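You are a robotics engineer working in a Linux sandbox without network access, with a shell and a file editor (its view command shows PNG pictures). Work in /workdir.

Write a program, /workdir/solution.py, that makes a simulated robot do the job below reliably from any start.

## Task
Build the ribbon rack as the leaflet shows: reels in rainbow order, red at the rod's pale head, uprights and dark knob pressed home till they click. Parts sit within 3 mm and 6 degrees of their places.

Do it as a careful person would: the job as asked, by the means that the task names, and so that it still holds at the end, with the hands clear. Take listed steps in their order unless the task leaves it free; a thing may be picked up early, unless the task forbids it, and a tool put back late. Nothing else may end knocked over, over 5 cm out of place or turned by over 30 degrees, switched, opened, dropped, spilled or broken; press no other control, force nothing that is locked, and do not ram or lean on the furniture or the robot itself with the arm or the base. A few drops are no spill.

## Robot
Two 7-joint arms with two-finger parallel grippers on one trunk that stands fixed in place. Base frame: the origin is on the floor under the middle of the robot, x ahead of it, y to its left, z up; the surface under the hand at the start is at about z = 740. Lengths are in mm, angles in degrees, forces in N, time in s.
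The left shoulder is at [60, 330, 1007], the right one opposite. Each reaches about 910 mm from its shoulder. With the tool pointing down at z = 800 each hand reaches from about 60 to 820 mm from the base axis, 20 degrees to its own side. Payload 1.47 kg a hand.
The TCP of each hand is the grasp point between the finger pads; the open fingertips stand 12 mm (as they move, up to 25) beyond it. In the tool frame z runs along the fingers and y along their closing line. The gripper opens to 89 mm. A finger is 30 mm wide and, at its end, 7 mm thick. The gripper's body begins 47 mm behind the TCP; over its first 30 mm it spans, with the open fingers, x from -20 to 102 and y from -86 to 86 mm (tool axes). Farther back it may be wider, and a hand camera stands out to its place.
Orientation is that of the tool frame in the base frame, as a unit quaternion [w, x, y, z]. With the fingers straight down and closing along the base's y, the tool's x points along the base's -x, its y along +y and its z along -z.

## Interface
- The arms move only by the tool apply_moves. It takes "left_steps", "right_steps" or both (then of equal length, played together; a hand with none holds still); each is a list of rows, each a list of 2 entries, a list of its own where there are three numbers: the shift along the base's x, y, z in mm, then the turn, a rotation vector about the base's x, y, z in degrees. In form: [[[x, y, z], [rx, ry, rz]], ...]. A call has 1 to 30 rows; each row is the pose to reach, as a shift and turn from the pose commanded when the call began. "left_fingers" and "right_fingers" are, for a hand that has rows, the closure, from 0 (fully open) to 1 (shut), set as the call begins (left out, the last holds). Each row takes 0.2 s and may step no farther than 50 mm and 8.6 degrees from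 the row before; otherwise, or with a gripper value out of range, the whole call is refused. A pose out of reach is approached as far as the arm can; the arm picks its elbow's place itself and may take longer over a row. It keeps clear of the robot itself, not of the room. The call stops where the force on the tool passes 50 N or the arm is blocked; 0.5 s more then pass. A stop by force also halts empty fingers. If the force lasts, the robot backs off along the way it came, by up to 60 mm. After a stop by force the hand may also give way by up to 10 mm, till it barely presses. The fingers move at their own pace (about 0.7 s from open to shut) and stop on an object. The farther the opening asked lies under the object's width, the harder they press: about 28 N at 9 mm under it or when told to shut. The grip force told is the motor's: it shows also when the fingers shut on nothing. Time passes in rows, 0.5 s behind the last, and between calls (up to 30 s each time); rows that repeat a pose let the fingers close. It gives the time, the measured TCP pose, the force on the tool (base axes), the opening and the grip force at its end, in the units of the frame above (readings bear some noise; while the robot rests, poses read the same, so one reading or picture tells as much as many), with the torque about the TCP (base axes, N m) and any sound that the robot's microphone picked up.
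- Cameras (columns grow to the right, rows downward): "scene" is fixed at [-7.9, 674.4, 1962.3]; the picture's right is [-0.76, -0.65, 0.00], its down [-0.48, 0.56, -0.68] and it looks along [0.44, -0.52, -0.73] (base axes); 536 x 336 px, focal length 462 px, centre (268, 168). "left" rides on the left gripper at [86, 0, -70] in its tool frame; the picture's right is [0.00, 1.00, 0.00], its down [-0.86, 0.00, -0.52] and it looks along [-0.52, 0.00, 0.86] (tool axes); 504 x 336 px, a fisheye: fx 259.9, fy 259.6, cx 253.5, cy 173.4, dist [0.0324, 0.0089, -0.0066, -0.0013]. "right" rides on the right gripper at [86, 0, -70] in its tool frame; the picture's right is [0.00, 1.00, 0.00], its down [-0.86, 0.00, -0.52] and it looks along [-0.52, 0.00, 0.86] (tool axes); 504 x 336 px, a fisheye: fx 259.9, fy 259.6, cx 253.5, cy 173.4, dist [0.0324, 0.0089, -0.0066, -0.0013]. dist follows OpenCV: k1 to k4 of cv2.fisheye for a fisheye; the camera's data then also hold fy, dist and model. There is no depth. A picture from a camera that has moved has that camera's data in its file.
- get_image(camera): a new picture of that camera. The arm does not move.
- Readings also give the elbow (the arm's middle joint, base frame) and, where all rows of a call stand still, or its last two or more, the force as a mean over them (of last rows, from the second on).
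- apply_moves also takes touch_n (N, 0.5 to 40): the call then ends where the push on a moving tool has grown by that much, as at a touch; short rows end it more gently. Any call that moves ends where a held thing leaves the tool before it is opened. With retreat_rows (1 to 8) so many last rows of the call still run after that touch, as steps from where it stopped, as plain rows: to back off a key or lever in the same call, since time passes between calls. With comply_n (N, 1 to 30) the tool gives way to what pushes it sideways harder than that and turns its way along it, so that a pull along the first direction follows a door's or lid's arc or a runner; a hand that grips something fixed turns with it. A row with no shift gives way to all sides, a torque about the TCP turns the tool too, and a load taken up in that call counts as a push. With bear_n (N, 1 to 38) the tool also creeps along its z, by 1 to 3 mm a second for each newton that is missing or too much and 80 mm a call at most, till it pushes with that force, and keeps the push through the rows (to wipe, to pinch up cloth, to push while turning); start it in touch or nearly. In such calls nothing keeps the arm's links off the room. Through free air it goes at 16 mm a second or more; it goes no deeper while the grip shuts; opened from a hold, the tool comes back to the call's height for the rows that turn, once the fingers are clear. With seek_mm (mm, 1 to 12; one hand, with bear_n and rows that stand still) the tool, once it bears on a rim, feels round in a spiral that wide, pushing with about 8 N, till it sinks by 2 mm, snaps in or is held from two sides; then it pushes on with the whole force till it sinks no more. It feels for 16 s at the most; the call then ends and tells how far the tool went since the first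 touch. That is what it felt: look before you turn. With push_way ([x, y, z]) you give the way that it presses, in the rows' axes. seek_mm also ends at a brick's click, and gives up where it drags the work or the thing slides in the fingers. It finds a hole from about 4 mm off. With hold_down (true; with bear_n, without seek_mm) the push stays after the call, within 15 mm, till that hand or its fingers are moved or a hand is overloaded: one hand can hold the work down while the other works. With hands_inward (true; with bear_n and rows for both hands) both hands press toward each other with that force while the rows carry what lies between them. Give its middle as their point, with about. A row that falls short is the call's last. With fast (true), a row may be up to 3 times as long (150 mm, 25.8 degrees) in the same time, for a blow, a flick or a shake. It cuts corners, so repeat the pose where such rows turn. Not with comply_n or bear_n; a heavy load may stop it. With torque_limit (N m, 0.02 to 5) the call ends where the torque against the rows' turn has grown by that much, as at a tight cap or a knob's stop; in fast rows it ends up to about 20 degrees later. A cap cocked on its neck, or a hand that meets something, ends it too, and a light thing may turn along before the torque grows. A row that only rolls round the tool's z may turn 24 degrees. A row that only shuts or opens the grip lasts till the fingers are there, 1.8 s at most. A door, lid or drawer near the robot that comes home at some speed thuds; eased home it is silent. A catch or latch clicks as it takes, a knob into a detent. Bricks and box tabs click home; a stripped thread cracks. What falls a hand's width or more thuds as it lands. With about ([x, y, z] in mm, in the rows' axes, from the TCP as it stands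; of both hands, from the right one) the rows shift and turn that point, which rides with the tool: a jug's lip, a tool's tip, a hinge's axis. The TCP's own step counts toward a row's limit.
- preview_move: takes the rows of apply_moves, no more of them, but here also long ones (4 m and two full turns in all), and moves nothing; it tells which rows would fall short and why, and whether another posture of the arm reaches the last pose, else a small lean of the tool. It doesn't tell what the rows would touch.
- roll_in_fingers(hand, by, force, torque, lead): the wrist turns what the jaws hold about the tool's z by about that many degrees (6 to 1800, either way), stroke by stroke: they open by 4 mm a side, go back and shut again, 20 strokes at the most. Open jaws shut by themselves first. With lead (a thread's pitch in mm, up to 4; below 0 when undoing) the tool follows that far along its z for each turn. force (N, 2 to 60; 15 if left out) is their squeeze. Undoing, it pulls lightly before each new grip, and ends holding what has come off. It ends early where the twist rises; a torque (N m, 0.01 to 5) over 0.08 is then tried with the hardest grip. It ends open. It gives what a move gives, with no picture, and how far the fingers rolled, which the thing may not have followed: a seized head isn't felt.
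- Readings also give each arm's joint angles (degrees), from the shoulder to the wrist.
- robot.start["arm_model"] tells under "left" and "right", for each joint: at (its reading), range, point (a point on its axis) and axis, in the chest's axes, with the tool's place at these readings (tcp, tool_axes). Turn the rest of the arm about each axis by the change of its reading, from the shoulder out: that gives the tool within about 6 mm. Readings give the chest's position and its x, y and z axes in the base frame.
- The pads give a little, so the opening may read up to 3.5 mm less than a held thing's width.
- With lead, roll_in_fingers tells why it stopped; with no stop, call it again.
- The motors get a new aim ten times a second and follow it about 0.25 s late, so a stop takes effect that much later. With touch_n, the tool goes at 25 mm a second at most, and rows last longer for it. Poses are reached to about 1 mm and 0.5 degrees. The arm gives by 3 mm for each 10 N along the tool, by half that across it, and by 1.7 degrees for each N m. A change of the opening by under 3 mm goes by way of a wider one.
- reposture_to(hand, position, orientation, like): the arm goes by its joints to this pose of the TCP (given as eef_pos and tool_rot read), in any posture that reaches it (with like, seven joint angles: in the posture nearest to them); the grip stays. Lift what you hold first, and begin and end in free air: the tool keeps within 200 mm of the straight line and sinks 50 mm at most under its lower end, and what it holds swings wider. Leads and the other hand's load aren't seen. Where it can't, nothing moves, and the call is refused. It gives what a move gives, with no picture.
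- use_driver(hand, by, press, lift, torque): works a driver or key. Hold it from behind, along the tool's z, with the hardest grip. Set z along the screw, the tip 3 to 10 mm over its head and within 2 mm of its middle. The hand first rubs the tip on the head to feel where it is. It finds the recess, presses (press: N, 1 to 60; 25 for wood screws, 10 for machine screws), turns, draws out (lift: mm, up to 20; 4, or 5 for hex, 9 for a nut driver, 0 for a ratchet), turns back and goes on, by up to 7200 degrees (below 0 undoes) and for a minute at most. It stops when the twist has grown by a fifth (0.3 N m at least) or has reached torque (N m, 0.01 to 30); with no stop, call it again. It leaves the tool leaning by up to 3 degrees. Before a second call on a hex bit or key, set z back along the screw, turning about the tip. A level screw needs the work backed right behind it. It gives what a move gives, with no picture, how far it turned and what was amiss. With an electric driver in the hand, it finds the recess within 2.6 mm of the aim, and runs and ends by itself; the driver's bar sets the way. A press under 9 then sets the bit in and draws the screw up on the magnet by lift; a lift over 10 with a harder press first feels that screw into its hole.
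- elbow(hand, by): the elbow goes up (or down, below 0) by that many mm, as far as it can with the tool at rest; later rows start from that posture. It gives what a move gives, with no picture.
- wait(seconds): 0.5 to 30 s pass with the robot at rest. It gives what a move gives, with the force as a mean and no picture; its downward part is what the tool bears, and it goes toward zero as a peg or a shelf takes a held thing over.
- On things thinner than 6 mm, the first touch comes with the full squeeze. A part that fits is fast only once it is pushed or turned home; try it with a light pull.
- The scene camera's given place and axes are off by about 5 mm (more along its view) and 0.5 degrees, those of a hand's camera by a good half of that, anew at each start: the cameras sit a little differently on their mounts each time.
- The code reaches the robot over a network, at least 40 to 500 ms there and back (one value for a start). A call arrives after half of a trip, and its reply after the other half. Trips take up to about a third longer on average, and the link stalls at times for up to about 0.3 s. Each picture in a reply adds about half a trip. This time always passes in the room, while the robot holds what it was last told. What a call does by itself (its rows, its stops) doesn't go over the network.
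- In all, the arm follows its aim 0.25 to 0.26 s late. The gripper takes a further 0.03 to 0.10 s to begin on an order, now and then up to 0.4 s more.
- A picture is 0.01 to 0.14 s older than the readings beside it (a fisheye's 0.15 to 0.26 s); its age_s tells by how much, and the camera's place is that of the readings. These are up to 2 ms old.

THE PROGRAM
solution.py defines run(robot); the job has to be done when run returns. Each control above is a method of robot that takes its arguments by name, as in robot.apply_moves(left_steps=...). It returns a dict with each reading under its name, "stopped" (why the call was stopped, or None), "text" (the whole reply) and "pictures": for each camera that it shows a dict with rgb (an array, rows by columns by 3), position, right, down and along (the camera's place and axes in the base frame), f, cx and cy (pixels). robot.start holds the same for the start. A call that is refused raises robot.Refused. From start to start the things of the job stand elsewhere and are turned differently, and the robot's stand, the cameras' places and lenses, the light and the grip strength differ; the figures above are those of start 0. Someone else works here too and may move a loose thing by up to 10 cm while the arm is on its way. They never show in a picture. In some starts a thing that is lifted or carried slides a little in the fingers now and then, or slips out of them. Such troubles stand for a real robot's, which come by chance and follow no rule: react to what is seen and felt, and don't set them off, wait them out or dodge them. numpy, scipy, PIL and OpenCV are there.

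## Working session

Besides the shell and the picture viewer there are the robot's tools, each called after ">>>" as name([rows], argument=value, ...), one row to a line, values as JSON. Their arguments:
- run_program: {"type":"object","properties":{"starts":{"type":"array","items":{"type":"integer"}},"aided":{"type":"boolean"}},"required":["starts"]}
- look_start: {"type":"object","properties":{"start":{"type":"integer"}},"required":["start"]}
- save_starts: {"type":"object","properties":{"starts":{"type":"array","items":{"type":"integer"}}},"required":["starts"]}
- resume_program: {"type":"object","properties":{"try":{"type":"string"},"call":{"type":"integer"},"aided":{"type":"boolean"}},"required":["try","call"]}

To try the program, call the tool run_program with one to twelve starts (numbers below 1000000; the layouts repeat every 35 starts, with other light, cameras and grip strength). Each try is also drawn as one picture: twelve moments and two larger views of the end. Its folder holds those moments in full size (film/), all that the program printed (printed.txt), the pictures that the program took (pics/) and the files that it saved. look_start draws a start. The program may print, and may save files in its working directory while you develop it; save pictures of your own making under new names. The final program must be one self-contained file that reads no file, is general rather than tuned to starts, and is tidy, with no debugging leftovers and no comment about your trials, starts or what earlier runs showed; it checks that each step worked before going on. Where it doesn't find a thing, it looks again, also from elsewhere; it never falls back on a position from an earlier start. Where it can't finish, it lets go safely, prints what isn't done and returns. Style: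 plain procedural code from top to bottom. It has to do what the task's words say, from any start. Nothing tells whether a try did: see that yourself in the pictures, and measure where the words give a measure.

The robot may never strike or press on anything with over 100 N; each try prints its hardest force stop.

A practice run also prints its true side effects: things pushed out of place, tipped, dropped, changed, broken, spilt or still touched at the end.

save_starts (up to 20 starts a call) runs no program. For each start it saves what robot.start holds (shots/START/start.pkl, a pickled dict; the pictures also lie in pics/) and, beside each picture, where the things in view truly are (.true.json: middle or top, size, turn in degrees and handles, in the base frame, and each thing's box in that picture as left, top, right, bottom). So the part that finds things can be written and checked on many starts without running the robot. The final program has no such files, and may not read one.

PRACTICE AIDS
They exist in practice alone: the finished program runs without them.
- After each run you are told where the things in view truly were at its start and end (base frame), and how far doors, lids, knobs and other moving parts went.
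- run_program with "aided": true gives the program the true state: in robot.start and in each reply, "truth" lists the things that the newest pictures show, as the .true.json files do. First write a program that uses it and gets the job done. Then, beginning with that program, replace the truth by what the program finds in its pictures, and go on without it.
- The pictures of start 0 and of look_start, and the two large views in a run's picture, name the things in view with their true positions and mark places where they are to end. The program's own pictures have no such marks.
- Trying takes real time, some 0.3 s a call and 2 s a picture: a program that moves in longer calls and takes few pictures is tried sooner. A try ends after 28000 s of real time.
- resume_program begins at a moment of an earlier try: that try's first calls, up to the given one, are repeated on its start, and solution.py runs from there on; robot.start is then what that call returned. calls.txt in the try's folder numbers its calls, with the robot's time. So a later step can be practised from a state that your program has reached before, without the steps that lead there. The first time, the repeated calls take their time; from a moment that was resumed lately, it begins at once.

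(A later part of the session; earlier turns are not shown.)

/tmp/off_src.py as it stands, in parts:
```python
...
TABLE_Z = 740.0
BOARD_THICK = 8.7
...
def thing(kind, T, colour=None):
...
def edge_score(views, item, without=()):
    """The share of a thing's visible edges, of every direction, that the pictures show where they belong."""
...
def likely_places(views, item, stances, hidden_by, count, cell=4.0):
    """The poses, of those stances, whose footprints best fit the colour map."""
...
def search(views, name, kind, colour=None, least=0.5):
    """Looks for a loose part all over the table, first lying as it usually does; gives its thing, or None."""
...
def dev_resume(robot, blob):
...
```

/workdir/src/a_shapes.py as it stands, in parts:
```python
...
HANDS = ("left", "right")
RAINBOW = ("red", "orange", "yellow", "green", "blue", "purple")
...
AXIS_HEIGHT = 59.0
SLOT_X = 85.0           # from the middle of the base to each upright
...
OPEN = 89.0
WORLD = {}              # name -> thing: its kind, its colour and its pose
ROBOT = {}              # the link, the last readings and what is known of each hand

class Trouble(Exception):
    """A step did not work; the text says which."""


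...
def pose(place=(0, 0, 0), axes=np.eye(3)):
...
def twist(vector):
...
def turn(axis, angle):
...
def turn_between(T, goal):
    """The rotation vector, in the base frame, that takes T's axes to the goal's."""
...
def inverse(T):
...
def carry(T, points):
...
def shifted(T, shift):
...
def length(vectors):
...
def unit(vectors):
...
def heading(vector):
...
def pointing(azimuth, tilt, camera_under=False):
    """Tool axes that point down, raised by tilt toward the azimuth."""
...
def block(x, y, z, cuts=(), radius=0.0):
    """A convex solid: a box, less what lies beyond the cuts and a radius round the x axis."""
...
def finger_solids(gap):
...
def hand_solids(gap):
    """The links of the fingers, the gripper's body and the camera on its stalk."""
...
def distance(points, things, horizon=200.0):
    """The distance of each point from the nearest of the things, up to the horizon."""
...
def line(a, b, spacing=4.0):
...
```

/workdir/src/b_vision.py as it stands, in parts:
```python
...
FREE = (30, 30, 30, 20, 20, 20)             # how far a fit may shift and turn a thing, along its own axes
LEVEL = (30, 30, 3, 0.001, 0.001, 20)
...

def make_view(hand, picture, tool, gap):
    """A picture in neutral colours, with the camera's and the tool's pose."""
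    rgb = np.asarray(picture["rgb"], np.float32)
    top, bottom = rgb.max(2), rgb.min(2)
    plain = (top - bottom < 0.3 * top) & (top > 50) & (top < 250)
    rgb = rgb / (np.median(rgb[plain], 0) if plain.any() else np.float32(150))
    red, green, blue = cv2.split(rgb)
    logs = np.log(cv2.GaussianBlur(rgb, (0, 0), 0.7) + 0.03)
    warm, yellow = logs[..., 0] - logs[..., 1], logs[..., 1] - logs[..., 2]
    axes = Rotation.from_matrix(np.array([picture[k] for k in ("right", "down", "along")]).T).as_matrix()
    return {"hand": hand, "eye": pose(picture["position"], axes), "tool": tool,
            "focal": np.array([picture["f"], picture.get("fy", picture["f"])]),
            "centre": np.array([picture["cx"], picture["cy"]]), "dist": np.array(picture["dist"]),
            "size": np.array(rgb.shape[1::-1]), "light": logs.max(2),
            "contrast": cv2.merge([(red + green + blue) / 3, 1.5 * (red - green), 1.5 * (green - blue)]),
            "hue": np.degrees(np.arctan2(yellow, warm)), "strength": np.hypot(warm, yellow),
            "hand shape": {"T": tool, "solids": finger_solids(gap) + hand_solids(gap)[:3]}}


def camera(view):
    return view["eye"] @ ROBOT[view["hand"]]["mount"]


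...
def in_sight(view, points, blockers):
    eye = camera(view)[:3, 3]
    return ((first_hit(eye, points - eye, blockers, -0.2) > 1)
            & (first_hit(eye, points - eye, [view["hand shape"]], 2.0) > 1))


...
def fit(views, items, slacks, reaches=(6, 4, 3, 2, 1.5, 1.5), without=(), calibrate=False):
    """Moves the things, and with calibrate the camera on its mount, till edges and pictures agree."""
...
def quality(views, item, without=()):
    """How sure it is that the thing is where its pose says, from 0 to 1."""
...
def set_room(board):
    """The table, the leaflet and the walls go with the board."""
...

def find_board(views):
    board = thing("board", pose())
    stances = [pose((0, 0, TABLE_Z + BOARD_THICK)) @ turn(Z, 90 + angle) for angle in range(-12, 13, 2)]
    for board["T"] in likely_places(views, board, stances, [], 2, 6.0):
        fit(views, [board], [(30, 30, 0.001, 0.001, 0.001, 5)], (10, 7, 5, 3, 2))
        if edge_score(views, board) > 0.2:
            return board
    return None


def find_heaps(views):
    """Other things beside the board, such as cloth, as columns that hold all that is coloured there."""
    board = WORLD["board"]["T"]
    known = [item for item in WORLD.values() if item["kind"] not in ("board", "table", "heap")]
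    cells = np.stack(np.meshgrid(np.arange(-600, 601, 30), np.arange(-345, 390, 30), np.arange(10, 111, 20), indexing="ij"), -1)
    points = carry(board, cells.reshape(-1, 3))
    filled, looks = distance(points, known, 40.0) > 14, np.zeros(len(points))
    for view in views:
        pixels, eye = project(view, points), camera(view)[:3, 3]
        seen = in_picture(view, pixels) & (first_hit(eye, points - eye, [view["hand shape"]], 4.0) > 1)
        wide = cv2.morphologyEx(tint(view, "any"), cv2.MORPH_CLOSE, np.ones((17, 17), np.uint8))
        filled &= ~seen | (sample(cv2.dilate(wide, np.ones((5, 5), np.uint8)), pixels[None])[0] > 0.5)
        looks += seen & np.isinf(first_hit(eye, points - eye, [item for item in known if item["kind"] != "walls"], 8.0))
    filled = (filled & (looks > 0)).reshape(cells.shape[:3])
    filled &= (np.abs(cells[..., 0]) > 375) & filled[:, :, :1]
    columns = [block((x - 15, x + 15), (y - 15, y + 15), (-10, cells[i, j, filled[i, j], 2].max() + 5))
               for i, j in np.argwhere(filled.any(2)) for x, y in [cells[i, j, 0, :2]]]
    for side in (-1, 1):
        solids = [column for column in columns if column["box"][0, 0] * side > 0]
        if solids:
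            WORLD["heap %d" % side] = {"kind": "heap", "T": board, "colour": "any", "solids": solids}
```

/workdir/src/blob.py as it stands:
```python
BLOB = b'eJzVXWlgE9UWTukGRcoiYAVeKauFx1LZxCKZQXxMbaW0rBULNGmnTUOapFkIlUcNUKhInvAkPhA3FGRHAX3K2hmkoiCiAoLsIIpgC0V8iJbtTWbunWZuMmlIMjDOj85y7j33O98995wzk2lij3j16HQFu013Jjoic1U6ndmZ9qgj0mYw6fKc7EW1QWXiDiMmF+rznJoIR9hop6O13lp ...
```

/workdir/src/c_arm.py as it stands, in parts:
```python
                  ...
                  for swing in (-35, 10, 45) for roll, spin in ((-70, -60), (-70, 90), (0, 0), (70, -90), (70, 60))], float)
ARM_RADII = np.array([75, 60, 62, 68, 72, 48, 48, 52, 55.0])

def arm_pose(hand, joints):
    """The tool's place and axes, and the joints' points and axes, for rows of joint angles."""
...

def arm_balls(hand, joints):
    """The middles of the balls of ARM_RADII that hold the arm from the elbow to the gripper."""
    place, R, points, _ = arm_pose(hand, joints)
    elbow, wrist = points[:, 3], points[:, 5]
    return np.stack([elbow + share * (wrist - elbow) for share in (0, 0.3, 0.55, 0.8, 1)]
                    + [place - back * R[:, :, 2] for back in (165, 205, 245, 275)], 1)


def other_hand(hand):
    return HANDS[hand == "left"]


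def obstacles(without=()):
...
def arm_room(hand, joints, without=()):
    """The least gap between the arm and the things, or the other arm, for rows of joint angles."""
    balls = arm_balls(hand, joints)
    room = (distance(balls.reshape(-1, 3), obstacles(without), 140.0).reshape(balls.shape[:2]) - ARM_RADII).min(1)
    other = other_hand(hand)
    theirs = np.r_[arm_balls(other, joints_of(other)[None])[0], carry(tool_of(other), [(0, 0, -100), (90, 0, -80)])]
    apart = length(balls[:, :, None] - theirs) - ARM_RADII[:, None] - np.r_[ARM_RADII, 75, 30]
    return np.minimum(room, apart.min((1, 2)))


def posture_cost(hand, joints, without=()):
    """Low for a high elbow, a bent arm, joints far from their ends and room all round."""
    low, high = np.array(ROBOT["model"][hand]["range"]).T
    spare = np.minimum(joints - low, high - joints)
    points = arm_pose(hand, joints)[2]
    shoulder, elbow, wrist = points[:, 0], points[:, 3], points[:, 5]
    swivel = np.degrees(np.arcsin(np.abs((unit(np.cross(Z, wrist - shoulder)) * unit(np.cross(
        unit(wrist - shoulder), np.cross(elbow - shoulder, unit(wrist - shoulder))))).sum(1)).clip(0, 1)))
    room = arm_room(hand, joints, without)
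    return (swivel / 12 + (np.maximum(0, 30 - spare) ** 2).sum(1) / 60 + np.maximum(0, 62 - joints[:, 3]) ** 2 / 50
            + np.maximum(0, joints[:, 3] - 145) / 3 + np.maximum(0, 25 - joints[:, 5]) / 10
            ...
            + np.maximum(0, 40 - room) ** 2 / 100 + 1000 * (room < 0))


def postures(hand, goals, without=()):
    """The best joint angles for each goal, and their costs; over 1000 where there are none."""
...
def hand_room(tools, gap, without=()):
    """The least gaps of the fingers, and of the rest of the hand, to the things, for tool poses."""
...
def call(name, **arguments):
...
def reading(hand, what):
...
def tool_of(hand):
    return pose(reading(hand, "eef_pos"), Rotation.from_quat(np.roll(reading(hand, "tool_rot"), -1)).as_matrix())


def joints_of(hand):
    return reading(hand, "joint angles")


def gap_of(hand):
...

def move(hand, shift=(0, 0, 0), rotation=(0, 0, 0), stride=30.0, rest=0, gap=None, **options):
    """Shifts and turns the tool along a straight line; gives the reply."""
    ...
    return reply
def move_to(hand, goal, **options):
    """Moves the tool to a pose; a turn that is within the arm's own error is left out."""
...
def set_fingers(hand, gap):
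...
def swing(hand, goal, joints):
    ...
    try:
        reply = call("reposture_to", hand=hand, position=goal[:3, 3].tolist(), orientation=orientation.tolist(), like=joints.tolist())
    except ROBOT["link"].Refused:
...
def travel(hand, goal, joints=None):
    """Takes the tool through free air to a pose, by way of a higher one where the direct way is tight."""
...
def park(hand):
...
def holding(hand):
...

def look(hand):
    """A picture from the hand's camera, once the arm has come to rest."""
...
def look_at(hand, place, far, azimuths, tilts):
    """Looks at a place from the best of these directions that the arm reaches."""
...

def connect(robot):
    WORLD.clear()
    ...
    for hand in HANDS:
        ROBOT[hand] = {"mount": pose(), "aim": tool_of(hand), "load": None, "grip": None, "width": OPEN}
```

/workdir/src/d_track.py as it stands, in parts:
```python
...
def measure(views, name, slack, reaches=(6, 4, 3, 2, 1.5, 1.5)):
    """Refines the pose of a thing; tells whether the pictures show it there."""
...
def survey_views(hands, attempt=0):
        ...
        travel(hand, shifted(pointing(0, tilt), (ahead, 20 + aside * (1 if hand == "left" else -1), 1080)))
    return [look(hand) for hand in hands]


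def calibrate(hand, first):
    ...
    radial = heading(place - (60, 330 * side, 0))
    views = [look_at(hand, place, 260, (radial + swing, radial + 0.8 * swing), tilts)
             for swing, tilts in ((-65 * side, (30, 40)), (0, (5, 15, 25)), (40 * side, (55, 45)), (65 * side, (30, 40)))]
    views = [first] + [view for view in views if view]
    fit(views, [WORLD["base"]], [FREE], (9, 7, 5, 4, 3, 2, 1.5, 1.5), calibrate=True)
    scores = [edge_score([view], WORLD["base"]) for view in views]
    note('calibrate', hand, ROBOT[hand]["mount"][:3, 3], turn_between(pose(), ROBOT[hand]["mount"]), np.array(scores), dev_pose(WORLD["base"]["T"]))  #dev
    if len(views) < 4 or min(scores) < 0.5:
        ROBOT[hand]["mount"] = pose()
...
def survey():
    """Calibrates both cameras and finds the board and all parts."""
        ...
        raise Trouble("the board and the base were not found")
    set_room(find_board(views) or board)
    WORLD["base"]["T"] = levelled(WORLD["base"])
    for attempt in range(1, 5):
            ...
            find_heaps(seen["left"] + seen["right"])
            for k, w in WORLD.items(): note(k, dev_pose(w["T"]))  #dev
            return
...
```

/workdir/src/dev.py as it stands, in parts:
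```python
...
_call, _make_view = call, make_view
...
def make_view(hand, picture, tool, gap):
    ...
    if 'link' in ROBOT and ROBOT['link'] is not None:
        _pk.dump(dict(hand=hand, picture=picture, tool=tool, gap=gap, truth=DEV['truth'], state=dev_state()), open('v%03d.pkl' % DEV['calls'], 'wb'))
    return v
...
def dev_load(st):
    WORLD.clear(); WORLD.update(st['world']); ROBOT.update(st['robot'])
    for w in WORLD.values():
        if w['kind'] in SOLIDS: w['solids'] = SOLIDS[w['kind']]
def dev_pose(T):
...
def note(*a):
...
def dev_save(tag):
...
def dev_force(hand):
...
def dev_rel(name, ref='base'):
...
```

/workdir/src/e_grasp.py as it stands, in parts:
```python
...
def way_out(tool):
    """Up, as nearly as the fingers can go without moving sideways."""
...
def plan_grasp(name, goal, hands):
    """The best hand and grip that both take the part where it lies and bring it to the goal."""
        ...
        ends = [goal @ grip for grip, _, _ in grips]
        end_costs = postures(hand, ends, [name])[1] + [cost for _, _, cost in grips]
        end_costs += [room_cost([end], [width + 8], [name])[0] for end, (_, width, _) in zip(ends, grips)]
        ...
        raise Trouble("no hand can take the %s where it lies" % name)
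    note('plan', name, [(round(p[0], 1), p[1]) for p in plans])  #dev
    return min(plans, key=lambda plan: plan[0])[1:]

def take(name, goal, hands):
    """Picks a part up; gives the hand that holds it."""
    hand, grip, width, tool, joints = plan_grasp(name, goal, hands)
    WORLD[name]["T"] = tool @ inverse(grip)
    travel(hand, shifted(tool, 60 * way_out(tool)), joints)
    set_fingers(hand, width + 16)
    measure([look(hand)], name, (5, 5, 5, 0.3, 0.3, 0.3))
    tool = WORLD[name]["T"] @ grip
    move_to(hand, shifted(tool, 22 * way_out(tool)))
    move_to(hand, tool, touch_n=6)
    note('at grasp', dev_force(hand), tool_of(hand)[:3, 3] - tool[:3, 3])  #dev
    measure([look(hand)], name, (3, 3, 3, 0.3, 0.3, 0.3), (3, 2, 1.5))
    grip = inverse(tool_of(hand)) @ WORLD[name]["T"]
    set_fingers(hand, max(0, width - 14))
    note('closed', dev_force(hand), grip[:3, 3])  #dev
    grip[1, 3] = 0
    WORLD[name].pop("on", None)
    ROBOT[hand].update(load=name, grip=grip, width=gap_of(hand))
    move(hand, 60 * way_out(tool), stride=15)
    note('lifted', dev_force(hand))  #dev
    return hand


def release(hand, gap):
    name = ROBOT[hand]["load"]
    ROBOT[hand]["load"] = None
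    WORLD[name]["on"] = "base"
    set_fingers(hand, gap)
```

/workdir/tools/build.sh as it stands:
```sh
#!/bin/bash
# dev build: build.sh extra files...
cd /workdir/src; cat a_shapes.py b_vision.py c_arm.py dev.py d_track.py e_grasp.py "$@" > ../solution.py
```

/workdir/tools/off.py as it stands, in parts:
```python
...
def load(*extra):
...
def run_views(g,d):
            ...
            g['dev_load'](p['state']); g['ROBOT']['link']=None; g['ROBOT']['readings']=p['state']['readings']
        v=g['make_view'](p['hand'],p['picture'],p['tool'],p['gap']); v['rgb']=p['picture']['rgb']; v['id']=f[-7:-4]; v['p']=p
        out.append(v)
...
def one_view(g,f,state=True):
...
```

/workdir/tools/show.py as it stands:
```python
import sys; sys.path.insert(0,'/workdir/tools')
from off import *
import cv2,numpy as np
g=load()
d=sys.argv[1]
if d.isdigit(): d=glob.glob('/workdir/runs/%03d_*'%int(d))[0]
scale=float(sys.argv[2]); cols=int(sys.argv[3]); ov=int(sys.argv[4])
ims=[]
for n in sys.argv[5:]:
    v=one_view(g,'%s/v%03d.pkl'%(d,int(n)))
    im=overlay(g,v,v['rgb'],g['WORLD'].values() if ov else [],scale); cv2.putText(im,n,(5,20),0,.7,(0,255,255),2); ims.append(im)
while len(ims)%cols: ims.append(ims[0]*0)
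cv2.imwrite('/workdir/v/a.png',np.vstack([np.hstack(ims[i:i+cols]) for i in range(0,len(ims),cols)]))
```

```bash
cd /workdir && python3 - <<'EOF'
p='src/a_shapes.py'; s=open(p).read()
s=s.replace('''class Trouble(Exception):
    """A step did not work; the text says which."""
''','''class Trouble(Exception):
    """A step did not work; the text says why."""
''')
open(p,'w').write(s)

p='src/b_vision.py'; s=open(p).read()
s=s.replace('''def make_view(hand, picture, tool, gap):
    """A picture in neutral colours, with the camera's and the tool's pose."""''','''def make_view(hand, picture, hands):
    """A picture in neutral colours, with the camera's pose and the shapes of the hands."""''')
s=s.replace('''"eye": pose(picture["position"], axes), "tool": tool,''','''"eye": pose(picture["position"], axes), "hands": hands,''')
s=s.replace('''"strength": np.hypot(warm, yellow),
            "hand shape": {"T": tool, "solids": finger_solids(gap) + hand_solids(gap)[:3]}}''','''"strength": np.hypot(warm, yellow)}''')
s=s.replace('''[view["hand shape"]]''','''view["hands"]''').replace('''hidden_by + view["hands"]''','''hidden_by + view["hands"]''')
s=s.replace('''    return view["eye"] @ ROBOT[view["hand"]]["mount"]''','''    hand = ROBOT[view["hand"]]
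    return shifted(view["eye"] @ hand["mount"], hand["offset"])''')
open(p,'w').write(s)

p='src/c_arm.py'; s=open(p).read()
s=s.replace('''    return pose(reading(hand, "eef_pos"), Rotation''','''    return pose(reading(hand, "eef_pos") + ROBOT[hand]["offset"], Rotation''')
s=s.replace('''def joints_of(hand):''','''def place_of(hand):
    return tool_of(hand)[:3, 3]


def joints_of(hand):''')
a=s.index('def move(hand')
s=s[:a]+s[a:].replace('reading(hand, "eef_pos")','place_of(hand)')
s=s.replace('position=goal[:3, 3].tolist()','position=(goal[:3, 3] - ROBOT[hand]["offset"]).tolist()')
a=s.index('def look(hand)'); b=s.index('def connect')
s=s[:a]+'''def look(*hands):
    """Pictures from the cameras of these hands, once the arms have come to rest."""
    call("wait", seconds=0.5)
    views = []
    for hand in hands:
        picture = call("get_image", camera=hand)["pictures"][hand]
        other = other_hand(hand)
        shapes = [{"T": tool_of(hand), "solids": finger_solids(gap_of(hand)) + hand_solids(gap_of(hand))[:3]},
                  {"T": tool_of(other), "solids": finger_solids(gap_of(other)) + hand_solids(gap_of(other))
                   + [block((-45, 45), (-45, 45), (-320, -150))]}]
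        views.append(make_view(hand, picture, shapes))
    return views


def looking_at(place, far, azimuth, tilt, above):
    """The tool pose that has the place so many degrees above the middle of the picture."""
    T = pointing(azimuth, tilt)
    sight = twist(Y * (above - 31.3)) @ Z
    return shifted(T, place - T[:3, :3] @ (np.array([86, 0, -70]) + far * sight))


def aim_camera(hand, place, far, azimuths, tilts, above=0):
    """Turns the camera on a place, from the best of these directions; tells whether the arm reaches one."""
    goals = [looking_at(place, far + more, azimuth, tilt, above) for more in (0, 40) for azimuth in azimuths for tilt in tilts]
    if any(length(goal[:3, 3] - place_of(hand)) < 15 and length(turn_between(goal, tool_of(hand))) < 5 for goal in goals):
        return True
    joints, costs = postures(hand, goals)
    costs += 0.5 * np.arange(len(goals)) + 2 * np.maximum(0, 28 - np.minimum(*hand_room(goals, gap_of(hand))))
    if costs.min() < 1000:
        travel(hand, goals[costs.argmin()], joints[costs.argmin()])
    return costs.min() < 1000


'''+s[b:]
s=s.replace('''        ROBOT[hand] = {"mount": pose(), "aim": tool_of(hand), "load": None, "grip": None, "width": OPEN}''','''        ROBOT[hand] = {"mount": pose(), "offset": np.zeros(3), "load": None, "grip": None, "width": OPEN}
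        ROBOT[hand]["aim"] = tool_of(hand)''')
a=s.index('def arm_balls'); b=s.index('def other_hand')
s=s[:a]+'''def arm_balls(hand, joints):
    """The middles of the balls that hold the arm from the elbow on, and then the gripper."""
    place, R, points, _ = arm_pose(hand, joints)
    elbow, wrist = points[:, 3], points[:, 5]
    on_tool = [(0, 0, -165), (0, 0, -205), (0, 0, -245), (0, 0, -275), (0, 0, -85), (0, 0, -10), (90, 0, -82)]
    return np.stack([elbow + share * (wrist - elbow) for share in (0, 0.3, 0.55, 0.8, 1)] + [place + R @ point for point in on_tool], 1)


'''+s[b:]
s=s.replace('''ARM_RADII = np.array([75, 60, 62, 68, 72, 48, 48, 52, 55.0])''','''BALL_RADII = np.array([75, 60, 62, 68, 72, 48, 48, 52, 55, 68, 42, 28.0])''')
a=s.index('    balls = arm_balls(hand, joints)'); b=s.index('def posture_cost')
s=s[:a]+'''    balls, other = arm_balls(hand, joints), other_hand(hand)
    room = distance(balls[:, :9].reshape(-1, 3), obstacles(without), 140.0).reshape(-1, 9) - BALL_RADII[:9]
    apart = length(balls[:, :, None] - arm_balls(other, joints_of(other)[None])[0]) - BALL_RADII[:, None] - BALL_RADII
    return np.minimum(room.min(1), apart.min((1, 2)))


'''+s[b:]
open(p,'w').write(s)

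p='src/dev.py'; s=open(p).read()
s=s.replace('''def make_view(hand, picture, tool, gap):
    v = _make_view(hand, picture, tool, gap)''','''def make_view(hand, picture, hands):
    v = _make_view(hand, picture, hands)''').replace("tool=tool, gap=gap,","hands=hands,")
s=s.replace("    WORLD.clear(); WORLD.update(st['world']); ROBOT.update(st['robot'])\n","    WORLD.clear(); WORLD.update(st['world']); ROBOT.update(st['robot'])\n    for h in HANDS: ROBOT[h].setdefault('offset', np.zeros(3))\n")
open(p,'w').write(s)
p='tools/off.py'; s=open(p).read()
s=s.replace("g['make_view'](p['hand'],p['picture'],p['tool'],p['gap'])","g['make_view'](p['hand'],p['picture'],p['hands'] if 'hands' in p else [{'T':p['tool'],'solids':g['finger_solids'](p['gap'])+g['hand_solids'](p['gap'])[:3]}])")
open(p,'w').write(s)

p='src/d_track.py'; s=open(p).read()
s=s.replace("    return [look(hand) for hand in hands]\n","    return look(*hands)\n")
a=s.index('    views = [look_at('); b=s.index('    fit(views, [WORLD["base"]]')
s=s[:a]+'''    views = [first]
    for swing, tilts in ((-65 * side, (30, 40)), (0, (5, 15, 25)), (40 * side, (55, 45)), (65 * side, (30, 40))):
        if aim_camera(hand, place, 260, (radial + swing, radial + 0.8 * swing), tilts):
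            views += look(hand)
'''+s[b:]
s=s.replace('''    set_room(find_board(views) or board)
''','''    base = dict(WORLD["base"])
    fit(seen["left"], [base], [FREE], (3, 2, 1.5), ["base"])
    ROBOT["left"]["offset"] = np.clip(WORLD["base"]["T"][:3, 3] - base["T"][:3, 3], -2, 2)
    note('offset', ROBOT["left"]["offset"])  #dev
    set_room(find_board(views) or board)
''')
s=s.replace('''for k, w in WORLD.items(): note(k, dev_pose(w["T"]))  #dev''','''[note(k, dev_pose(w["T"])) for k, w in WORLD.items() if w["kind"] not in ("table", "leaflet", "walls", "heap")]  #dev''')
open(p,'w').write(s)

p='src/e_grasp.py'; s=open(p).read()
s=s.replace("[(round(p[0], 1), p[1]) for p in plans]","['%.1f %s' % p[:2] for p in plans]")
a=s.index('def take(')
s=s[:a]+'''def take(name, goal, hands):
    """Picks a part up; gives the hand that holds it."""
    for hand in HANDS:
        if ROBOT[hand]["load"] == name:
            return hand
    hand, grip, width, tool, joints = plan_grasp(name, goal, hands)
    WORLD[name]["T"] = tool @ inverse(grip)
    travel(hand, shifted(tool, 60 * way_out(tool)), joints)
    set_fingers(hand, width + 16)
    if not measure(look(hand), name, (5, 5, 5, 0.3, 0.3, 0.3)):
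        raise Trouble("the %s is not where it was" % name)
    tool = WORLD[name]["T"] @ grip
    move_to(hand, shifted(tool, 30 * way_out(tool)))
    if move_to(hand, tool, touch_n=6)["stopped"] and length(place_of(hand) - tool[:3, 3]) > 4:
        raise Trouble("the fingers met something on the way to the %s" % name)
    note('at grasp', dev_force(hand), tool_of(hand)[:3, 3] - tool[:3, 3])  #dev
    grip = inverse(tool_of(hand)) @ WORLD[name]["T"]
    grip[:3, 3] -= Y * carry(grip, inverse(grip)[:3, 3] * X * (name == "rod"))[1]
    if abs(set_fingers(hand, max(0, width - 14)) - width + 1.5) > 4:
        raise Trouble("the fingers missed the %s" % name)
    note('closed', dev_force(hand), grip[:3, 3])  #dev
    WORLD[name].pop("on", None)
    ROBOT[hand].update(load=name, grip=grip, width=gap_of(hand))
    move(hand, 85 * way_out(tool), stride=15)
    note('lifted', dev_force(hand))  #dev
    check_hold(hand)
    return hand


def check_hold(hand):
    if not holding(hand):
        raise Trouble("the %s left the fingers" % ROBOT[hand]["load"])


def measure_load(hand, views):
    """Measures how the part lies in the fingers; it may have slid or turned there."""
    check_hold(hand)
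    name, tool = ROBOT[hand]["load"], tool_of(hand)
    known, results = WORLD[name]["T"], []
    ways = [-way_out(tool), tool[:3, 2], unit(tool[:3, 2] - tool[:3, 0]), unit(tool[:3, 2] + tool[:3, 0])]
    starts = [known] + [shifted(known, way * far) for way in ways for far in (7, 14, 21)]
    starts += [tool @ turn(Y, angle) @ inverse(tool) @ known for angle in (4, -4, 8, -8, 16, -16, 25, -25)]
    for start in starts:
        item = dict(WORLD[name], T=start)
        fit(views, [item], [(8, 8, 8, 5, 5, 5)], (8, 5, 3, 2, 1.5, 1.5), [name])
        results.append((quality(views, item, [name]), item["T"]))
        if results[-1][0] > 0.72:
            break
    score, T = max(results, key=lambda result: result[0])
    note('load', name, 'q %.2f' % score, len(results), 'by', T[:3, 3] - known[:3, 3], turn_between(known, T))  #dev
    if score < 0.5:
        raise Trouble("the %s cannot be made out in the fingers" % name)
    WORLD[name]["T"], ROBOT[hand]["grip"] = T, inverse(tool) @ T


def release(hand, gap, on="base"):
    name = ROBOT[hand]["load"]
    ROBOT[hand]["load"] = None
    WORLD[name]["on"] = on
    set_fingers(hand, gap)
'''
open(p,'w').write(s)
EOF
cat > src/f_job.py <<'EOF'


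# ---------------------------------------------------------------- the steps of the leaflet

def spot(x, up=0.0):
    """A pose on the rod's line of the rack, or above it."""
    return WORLD["base"]["T"] @ pose((x, 0, AXIS_HEIGHT + up))


def on_rack(name):
    """Where a part is, along the rack's axes, from the middle of the rod's line."""
    return carry(inverse(spot(0)), WORLD[name]["T"][:3, 3])


def along_rack():
    return WORLD["base"]["T"][:3, 0]


def tool_for(hand, goal):
    """The tool pose that brings the load to the goal."""
    return goal @ inverse(ROBOT[hand]["grip"])


def watch(hand, x, up, swings):
    """Points a hand's camera at the rack, from its own side, so many degrees off the rod's line."""
    side = 1 if hand == "left" else -1
    azimuths = [heading(-side * along_rack()) + side * swing for swing in swings]
    if not aim_camera(hand, spot(x, up)[:3, 3], 215, azimuths, (55, 45), 18):
        raise Trouble("the %s hand cannot look at the rack" % hand)


def measure_both(hand):
    """Both cameras measure the base and the part that this hand holds."""
    views = look(hand, other_hand(hand))
    check_hold(hand)
    if not measure(views, "base", LEVEL):
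        raise Trouble("the base is not where it was")
    measure_load(hand, views)
    return views


def line_up(hand, goal, way):
    """Brings the load to the goal till it is on the line through it."""
    move_to(hand, tool_for(hand, goal), touch_n=5)
    for _ in range(5):
        miss = goal[:3, 3] - WORLD[ROBOT[hand]["load"]]["T"][:3, 3]
        if length(np.cross(miss, way)) < 0.55:
            break
        move(hand, 0.7 * miss)


def press(hand, way, force, **options):
    """Presses the load on along the way; tells whether it clicked."""
    reply = move(hand, rest=3, bear_n=force, push_way=way.tolist(), **options)
    note('press', force, dev_rel(ROBOT[hand]["load"]), dev_force(hand))  #dev
    return "snap" in reply["text"] or "click" in reply["text"].split("heard:")[-1]


def fit_upright(name, side):
    x = SLOT_X * side
    hand = take(name, spot(x), {"left": 0})
    watch(other_hand(hand), x, 10, (35, 20, 50))
    travel(hand, tool_for(hand, spot(x, 65)))
    measure_both(hand)
    move_to(hand, tool_for(hand, spot(x, 36)))
    line_up(hand, spot(x, 19), Z)
    note(dev_rel(name))  #dev
    clicked = press(hand, -Z, 16, seek_mm=3) or press(hand, -Z, 26)
    release(hand, 30)
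    move(hand, Z * 70)
    WORLD[name]["T"] = spot(x)
    views = look(hand, other_hand(hand))
    measure(views, "base", LEVEL)
    measure(views, name, (3, 3, 3, 2, 2, 2))
    note(clicked, dev_rel(name))  #dev


def set_reel(name, down_at, slide_to):
    hand = take(name, spot(slide_to), {"right": 0})
    watch(other_hand(hand), -15, 25, (35, 20, 50))
    travel(hand, tool_for(hand, spot(down_at, 80)))
    views = measure_both(hand)
    for other in RAINBOW[:RAINBOW.index(name)]:
        measure(views[1:], other, (3, 0.1, 0.1, 0.001, 0.5, 0.5), (3, 2, 1.5))
        note(dev_rel(other))  #dev
    move_to(hand, tool_for(hand, spot(down_at, 60)))
    move_to(hand, tool_for(hand, spot(down_at, 1)), touch_n=4)
    note(dev_rel(name), dev_force(hand))  #dev
    if slide_to != down_at:
        move_to(hand, tool_for(hand, spot(slide_to, 1)), touch_n=5)
        note(dev_rel(name), dev_force(hand))  #dev
    x = on_rack(name)[0]
    for other in RAINBOW[RAINBOW.index(name)::-1]:
        x = max(x + 25 * (other != name), on_rack(other)[0])
        WORLD[other]["T"] = spot(x)
    release(hand, 68)
    move(hand, Z * 85)


def run(robot):
    connect(robot)
    survey()
    dev_save('survey')  #dev
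    park("right")
    fit_upright("upright 2", 1)
    fit_upright("upright 1", -1)
    dev_save('uprights')  #dev
    park("right")
    watch("left", -15, 25, (35, 20, 50))
    for name, down_at, slide_to in zip(RAINBOW, (5, -25, -18, -16, -42, -64.7), (5, 7, 14, -12, -38, -64.7)):
        set_reel(name, down_at, slide_to)
    views = look("left", "right")
    for other in RAINBOW:
        measure(views[:1], other, (3, 0.1, 0.1, 0.001, 0.5, 0.5), (3, 2, 1.5))
        note(dev_rel(other))  #dev
    dev_save('reels')  #dev
EOF
tools/build.sh f_job.py; python3 -m pyflakes solution.py 2>&1 | head
```

```text
python3.13: No module named pyflakes
```

>>> run_program(starts=[8], aided=true)

```text
start 8: the program crashed; ended at 116 s after 59 calls; force stops 0; side effects: none; picture: runs/010_start8/film.png
truly, at the start (base frame, mm): ribbon rack base middle [663.0, 50.0, 769.0], turned -90.0 degrees; ribbon rod middle [552.0, 261.0, 774.0], turned 0.0 degrees; red ribbon reel middle [592.0, -231.0, 761.0], turned -50.0 degrees; orange ribbon reel middle [538.0, 10.0, 761.0], turned -90.0 degrees; yellow ribbon reel middle [723.0, -150.0, 761.0], turned -90.0 degrees; green ribbon reel middle [444.0, -153.0, 758.0], turned -148.0 degrees; blue ribbon reel middle [718.0, -272.0, 761.0], turned 27.0 degrees; purple ribbon reel middle [607.0, -136.0, 761.0], turned 118.0 degrees; walnut upright middle [723.0, 328.0, 790.0], turned -90.0 degrees; walnut upright middle [723.0, 272.0, 790.0], turned -90.0 degrees; walnut end knob middle [496.0, -62.0, 758.0], turned -173.0 degrees; yellow baby t-shirt middle [676.0, 554.0, 772.0]
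truly, at the end (base frame, mm): ribbon rack base middle [663.0, 50.0, 769.0], turned -90.0 degrees; ribbon rod middle [552.0, 261.0, 774.0], turned 0.0 degrees; red ribbon reel middle [592.0, -231.0, 761.0], turned -50.0 degrees; orange ribbon reel middle [538.0, 10.0, 761.0], turned -90.0 degrees; yellow ribbon reel middle [723.0, -150.0, 761.0], turned -90.0 degrees; green ribbon reel middle [444.0, -153.0, 758.0], turned -148.0 degrees; blue ribbon reel middle [718.0, -272.0, 761.0], turned 27.0 degrees; purple ribbon reel middle [607.0, -136.0, 761.0], turned 118.0 degrees; walnut upright middle [663.0, 135.0, 792.0], turned -89.0 degrees; walnut upright middle [723.0, 272.0, 790.0], turned -90.0 degrees; walnut end knob middle [496.0, -62.0, 758.0], turned -173.0 degrees; grey project board middle [623.0, 50.0, 744.0], turned -90.0 degrees; upright holder middle [723.0, 300.0, 758.0], turned -90.0 degrees; rod cradle middle [553.0, 270.0, 762.0], turned -90.0 degrees; ribbon rack leaflet middle [891.0, 50.0, 873.0], turned -90.0 degrees; yellow baby t-shirt middle [676.0, 554.0, 772.0]
Traceback (most recent call last):
  File "solution.py", line 1292, in run
    fit_upright("upright 1", -1)
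    ~~~~~~~~~~~^^^^^^^^^^^^^^^^^
  File "solution.py", line 1247, in fit_upright
    hand = take(name, spot(x), {"left": 0})
  File "solution.py", line 1132, in take
    hand, grip, width, tool, joints = plan_grasp(name, goal, hands)
                                      ~~~~~~~~~~^^^^^^^^^^^^^^^^^^^
  File "solution.py", line 1122, in plan_grasp
    raise Trouble("no hand can take the %s where it lies" % name)
<run_path>.Trouble: no hand can take the upright 1 where it lies
```

```bash
cd /workdir; sed -n '/saved survey/,$p' $(ls -d runs/* | tail -1)/log.txt; grep offset $(ls -d runs/* | tail -1)/log.txt
```

```text
[36] == saved survey
[37] plan upright 2 ['0.2 left']
[41] measure upright 2 q 0.87 by [-0.69 -0.32  0.22] [ 0.05 -0.02  0.02]
[43] at grasp F[ 0.  -0.8 -0.7] T[-0.01  0.02 -0.01] gap 27.5 [ 1.75 -0.54  1.77]
[44] closed F[-0.1  0.  -0.1] T[ 0.02 -0.03 -0.01] gap 12.0 [-1.75  0.   12.77]
[45] lifted F[-0.2 -0.3 -0.8] T[-0.02  0.04  0.02] gap 12.0
[51] measure base q 0.86 by [-0.27 -0.03  0.46] [-0.  0.  0.]
[51] load upright 2 q 0.70 21 by [ 1.09 -0.19  1.28] [ 0.38  0.56 -0.89]
[53] upright 2 [84.71 -0.04 80.15] rot[0.1 0.  0.2]
[54]    <54 apply_moves the left tool went since the first touch: [0.5, -0.3, -0.9] | heard: snap | stopped in row 4 (left hand): it sank and bears again, or is held from two sides; the commanded pose is now the measured one || 
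[54] press 16 upright 2 [84.6  -0.62 60.55] rot[ 0.7 -0.4  0.2] F[0.9 1.6 0.4] T[ 0.03 -0.04  0.05] gap 12.0
[59] measure base q 0.85 by [ 0.01 -0.39 -0.33] [-0.   -0.    0.13]
[59] measure upright 2 q 0.82 by [-0.02 -0.13  0.84] [-0.32 -0.43  0.94]
[59] True upright 2 [84.87  0.02 59.84] rot[-0.4  0.3  0.9]
[36] offset [-0.6  -0.89 -0.67]
```

```bash
cd /workdir && cat runs/010_start8/calls.txt | tr '\n' ';' | cut -c1-1500; python3 tools/show.py 10 2 2 0 50 51 58 59
```

```text
1 3.4 s reposture_to;2 7.6 s reposture_to;3 8.7 s wait;4 8.8 s get_image;5 9.1 s get_image;6 11.6 s reposture_to;7 13.7 s reposture_to;8 14.8 s wait;9 14.9 s get_image;10 15.1 s get_image;11 19.2 s reposture_to;12 22.8 s reposture_to;13 23.9 s wait;14 24.1 s get_image;15 27.1 s reposture_to;16 28.2 s wait;17 28.3 s get_image;18 31.9 s reposture_to;19 33.0 s wait;20 33.1 s get_image;21 35.2 s reposture_to;22 36.3 s wait;23 36.4 s get_image;24 39.5 s reposture_to;25 43.2 s reposture_to;26 44.3 s wait;27 44.4 s get_image;28 47.3 s reposture_to;29 48.4 s wait;30 48.5 s get_image;31 52.1 s reposture_to;32 53.2 s wait;33 53.3 s get_image;34 55.4 s reposture_to;35 56.6 s wait;36 56.7 s get_image;37 78.2 s reposture_to;38 81.1 s reposture_to;39 83.2 s apply_moves;40 84.2 s wait;41 84.4 s get_image;42 86.1 s apply_moves;43 88.7 s apply_moves;44 90.3 s apply_moves;45 92.2 s apply_moves;46 96.4 s reposture_to;47 98.1 s reposture_to;48 99.2 s reposture_to;49 100.3 s wait;50 100.4 s get_image;51 100.6 s get_image;52 105.8 s apply_moves;53 107.3 s apply_moves;54 110.7 s apply_moves;55 113.0 s apply_moves;56 114.2 s apply_moves;57 115.4 s wait;58 115.5 s get_image;59 115.7 s get_image;
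```

View /workdir/v/a.png

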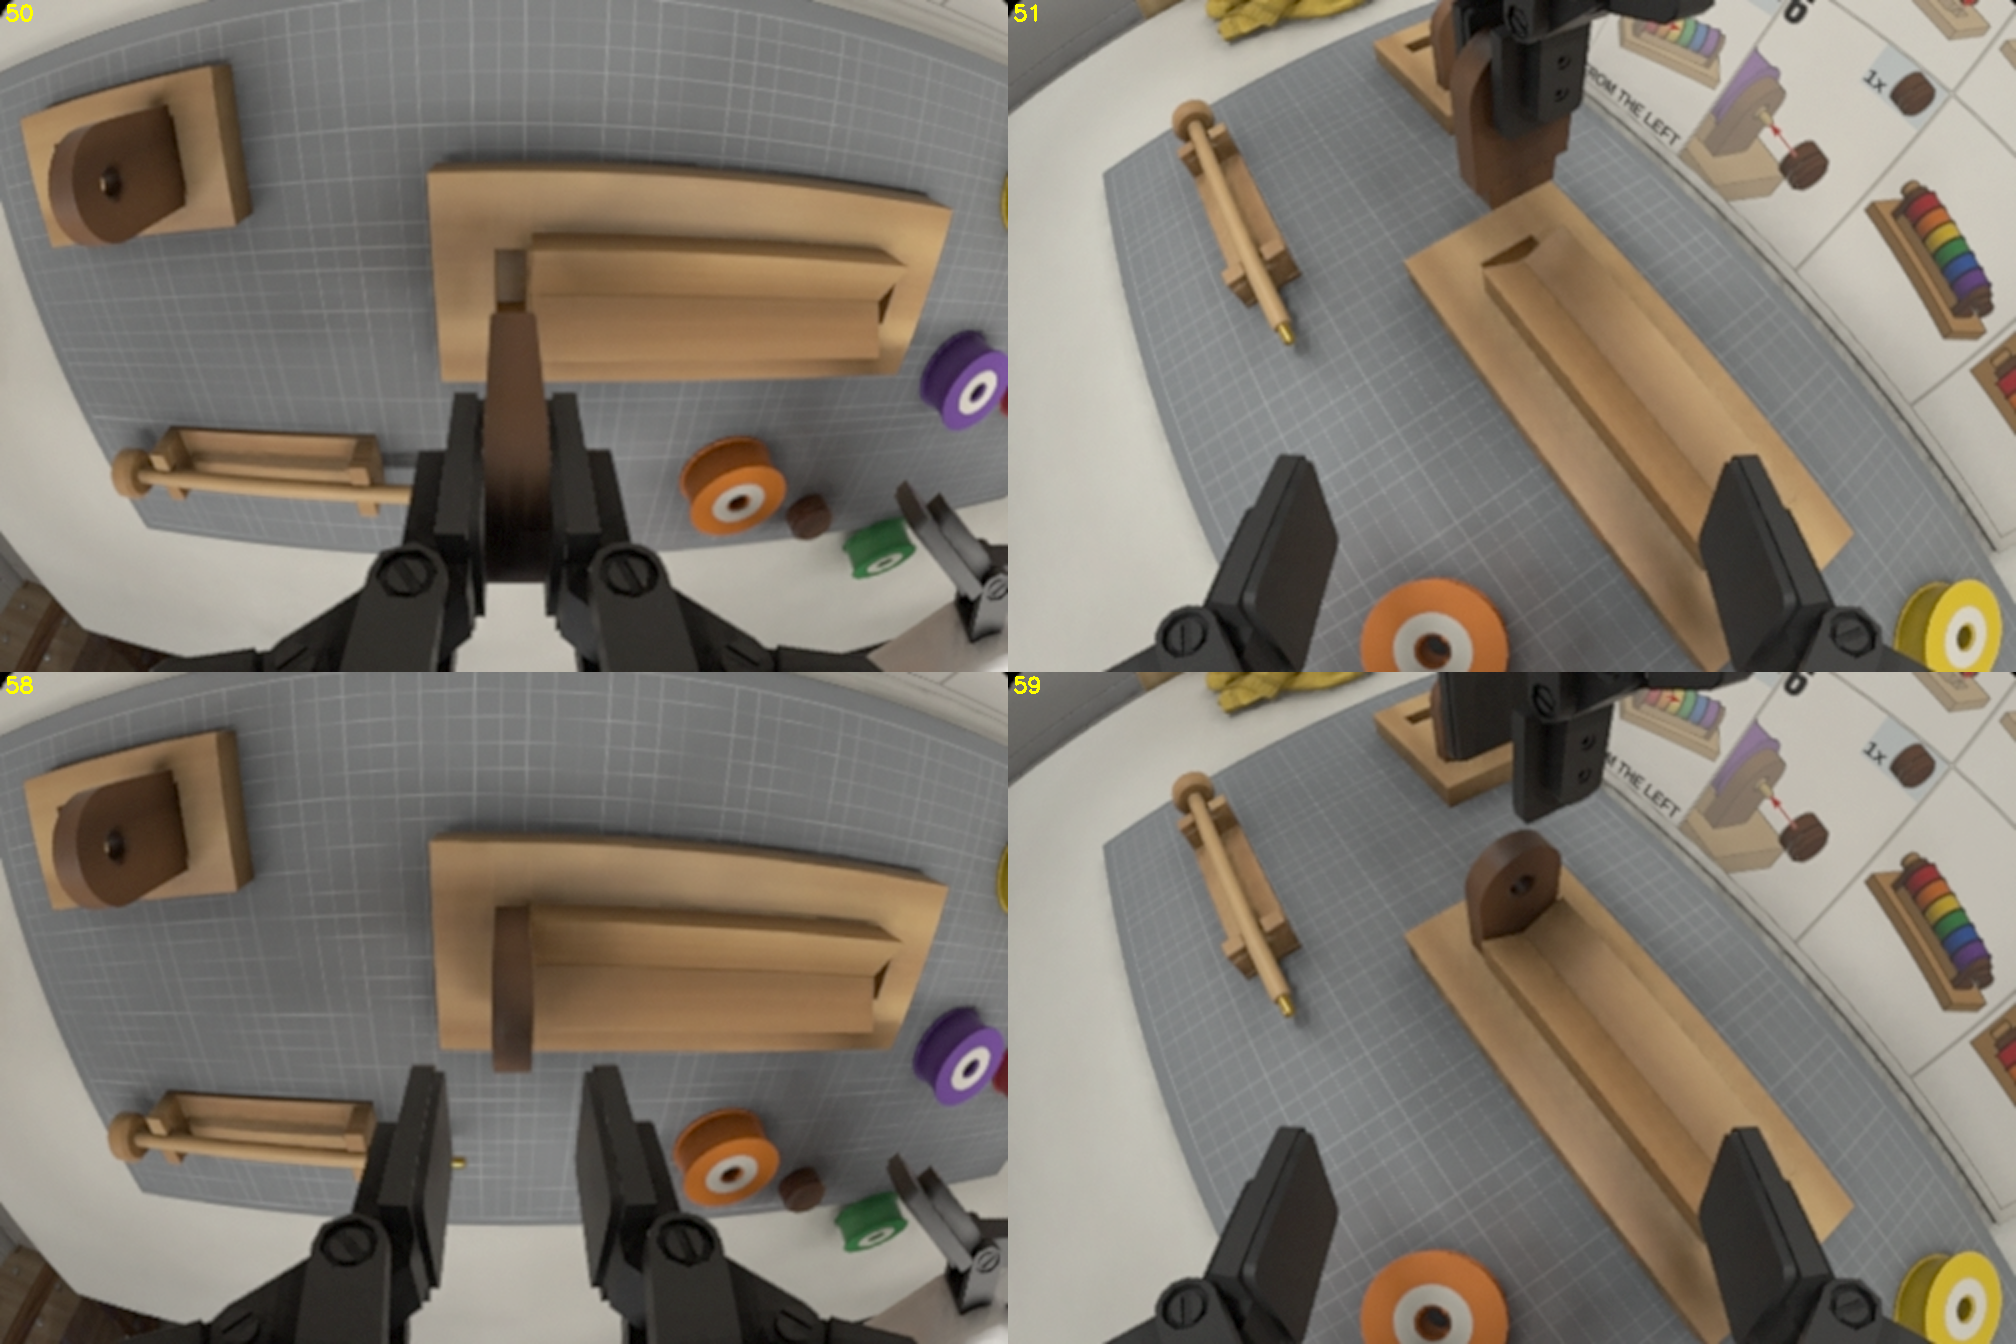

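```bash
cd /workdir && cat > /tmp/t5.py <<'EOF'
import sys; sys.path.insert(0,'/workdir/tools')
from off import *
g=load('d_track.py','e_grasp.py'); globals().update({k:v for k,v in g.items() if not k.startswith('__')})
g['note']=print
import cv2
V=[one_view(g,'runs/010_start8/v%03d.pkl'%n) for n in (4,5)]
board = thing("board", pose())
stances = [pose((0, 0, TABLE_Z + BOARD_THICK)) @ turn(Z, 90 + angle) for angle in range(-12, 13, 2)]
for board["T"] in likely_places(V, board, stances, [], 2, 6.0):
    print(dev_pose(board['T']))
    fit(V, [board], [(30, 30, 0.001, 0.001, 0.001, 5)], (10, 7, 5, 3, 2))
    print(dev_pose(board['T']),edge_score(V,board))
set_room(board)
it=search(V,'base','base',least=0.0); print(dev_pose(it['T']),quality(V,it))
EOF
python3 /tmp/t5.py
```

```text
[632.   48.  748.7] x[0.0, 1.0, 0.0] z[0.0, 0.0, 1.0]
[627.7  47.8 748.7] x[-0.001, 1.0, -0.0] z[-0.0, 0.0, 1.0] 0.18060818317379673
[596.   48.  748.7] x[-0.105, 0.995, 0.0] z[0.0, 0.0, 1.0]
[611.3  49.3 748.7] x[-0.035, 0.999, 0.0] z[-0.0, -0.0, 1.0] 0.11222653863872316
[665.3  46.9 752.5] x[0.055, 0.998, -0.0] z[-0.0, 0.0, 1.0] 0.4895370523458606
```

```bash
cd /workdir && python3 - <<'EOF'
p='src/b_vision.py'; s=open(p).read()
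a=s.index('def find_board'); b=s.index('def find_heaps')
s=s[:a]+'''def find_board(views):
    board = thing("board", pose())
    stances = [pose((0, 0, TABLE_Z + BOARD_THICK)) @ turn(Z, 90 + angle) for angle in range(-12, 13, 2)]
    best = (0.08, None)
    for board["T"] in likely_places(views, board, stances, [], 2, 6.0):
        fit(views, [board], [(30, 30, 0.001, 0.001, 0.001, 5)], (10, 7, 5, 3, 2))
        best = max(best, (edge_score(views, board), board["T"]), key=lambda result: result[0])
    return None if best[1] is None else thing("board", best[1])


'''+s[b:]
open(p,'w').write(s)
p='src/c_arm.py'; s=open(p).read()
s=s.replace('''    return np.minimum(room.min(1), apart.min((1, 2)))''','''    return room.min(1) if "other arm" in without else np.minimum(room.min(1), apart.min((1, 2)))''')
open(p,'w').write(s)
p='src/e_grasp.py'; s=open(p).read()
s=s.replace("end_costs = postures(hand, ends, [name])[1]","end_costs = postures(hand, ends, [name, \"other arm\"])[1]")
s=s.replace("results[-1][0] > 0.72","results[-1][0] > 0.67")
open(p,'w').write(s)
p='src/f_job.py'; s=open(p).read()
a=s.index('def run(')
open(p,'w').write(s[:a].rstrip()+'\n')
EOF
cat > src/t_x.py <<'EOF'


def run(robot):
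    dev_resume(robot, BLOB)
    fit_upright("upright 1", -1)
    dev_save('uprights')  #dev
    park("right")
    watch("left", -15, 25, (35, 20, 50))
    for name, down_at, slide_to in zip(RAINBOW, (5, -25, -18, -16, -42, -64.7), (5, 7, 14, -12, -38, -64.7)):
        set_reel(name, down_at, slide_to)
    views = look("left", "right")
    for other in RAINBOW:
        measure(views[:1], other, (3, 0.1, 0.1, 0.001, 0.5, 0.5), (3, 2, 1.5))
        note(dev_rel(other))  #dev
    dev_save('reels')  #dev
EOF
python3 tools/blob.py 10 59; tools/build.sh f_job.py blob.py t_x.py
```

```text
010_start8 call 59
```

>>> resume_program(try="010_start8", call=59, aided=true)

```text
start 8: the program ran to its end; ended at 334 s after 139 calls; force stops 0; side effects: none; picture: runs/011_start8/film.png
truly, at the start (base frame, mm): ribbon rack base middle [663.0, 50.0, 769.0], turned -90.0 degrees; ribbon rod middle [552.0, 261.0, 774.0], turned 0.0 degrees; red ribbon reel middle [592.0, -231.0, 761.0], turned -50.0 degrees; orange ribbon reel middle [538.0, 10.0, 761.0], turned -90.0 degrees; yellow ribbon reel middle [723.0, -150.0, 761.0], turned -90.0 degrees; green ribbon reel middle [444.0, -153.0, 758.0], turned -148.0 degrees; blue ribbon reel middle [718.0, -272.0, 761.0], turned 27.0 degrees; purple ribbon reel middle [607.0, -136.0, 761.0], turned 118.0 degrees; walnut upright middle [723.0, 328.0, 790.0], turned -90.0 degrees; walnut upright middle [723.0, 272.0, 790.0], turned -90.0 degrees; walnut end knob middle [496.0, -62.0, 758.0], turned -173.0 degrees; yellow baby t-shirt middle [676.0, 554.0, 772.0]
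truly, at the end (base frame, mm): ribbon rack base middle [663.0, 50.0, 769.0], turned -90.0 degrees; ribbon rod middle [552.0, 261.0, 774.0], turned 0.0 degrees; red ribbon reel middle [663.0, 83.0, 808.0], turned 0.0 degrees; orange ribbon reel middle [663.0, 58.0, 808.0], turned -180.0 degrees; yellow ribbon reel middle [562.0, 21.0, 777.0], turned 68.0 degrees; green ribbon reel middle [602.0, 6.0, 774.0], turned 20.0 degrees; blue ribbon reel middle [663.0, 10.0, 807.0], turned 0.0 degrees; purple ribbon reel middle [507.0, -553.0, 768.0], turned -146.0 degrees; walnut upright middle [663.0, 135.0, 792.0], turned -90.0 degrees; walnut upright middle [663.0, -35.0, 792.0], turned -90.0 degrees; walnut end knob middle [496.0, -62.0, 758.0], turned -173.0 degrees; grey project board middle [623.0, 50.0, 744.0], turned -90.0 degrees; rod cradle middle [553.0, 270.0, 762.0], turned -90.0 degrees; upright holder middle [723.0, 299.0, 758.0], turned -90.0 degrees; ribbon rack leaflet middle [891.0, 50.0, 873.0], turned -90.0 degrees; yellow baby t-shirt middle [676.0, 554.0, 772.0]
```

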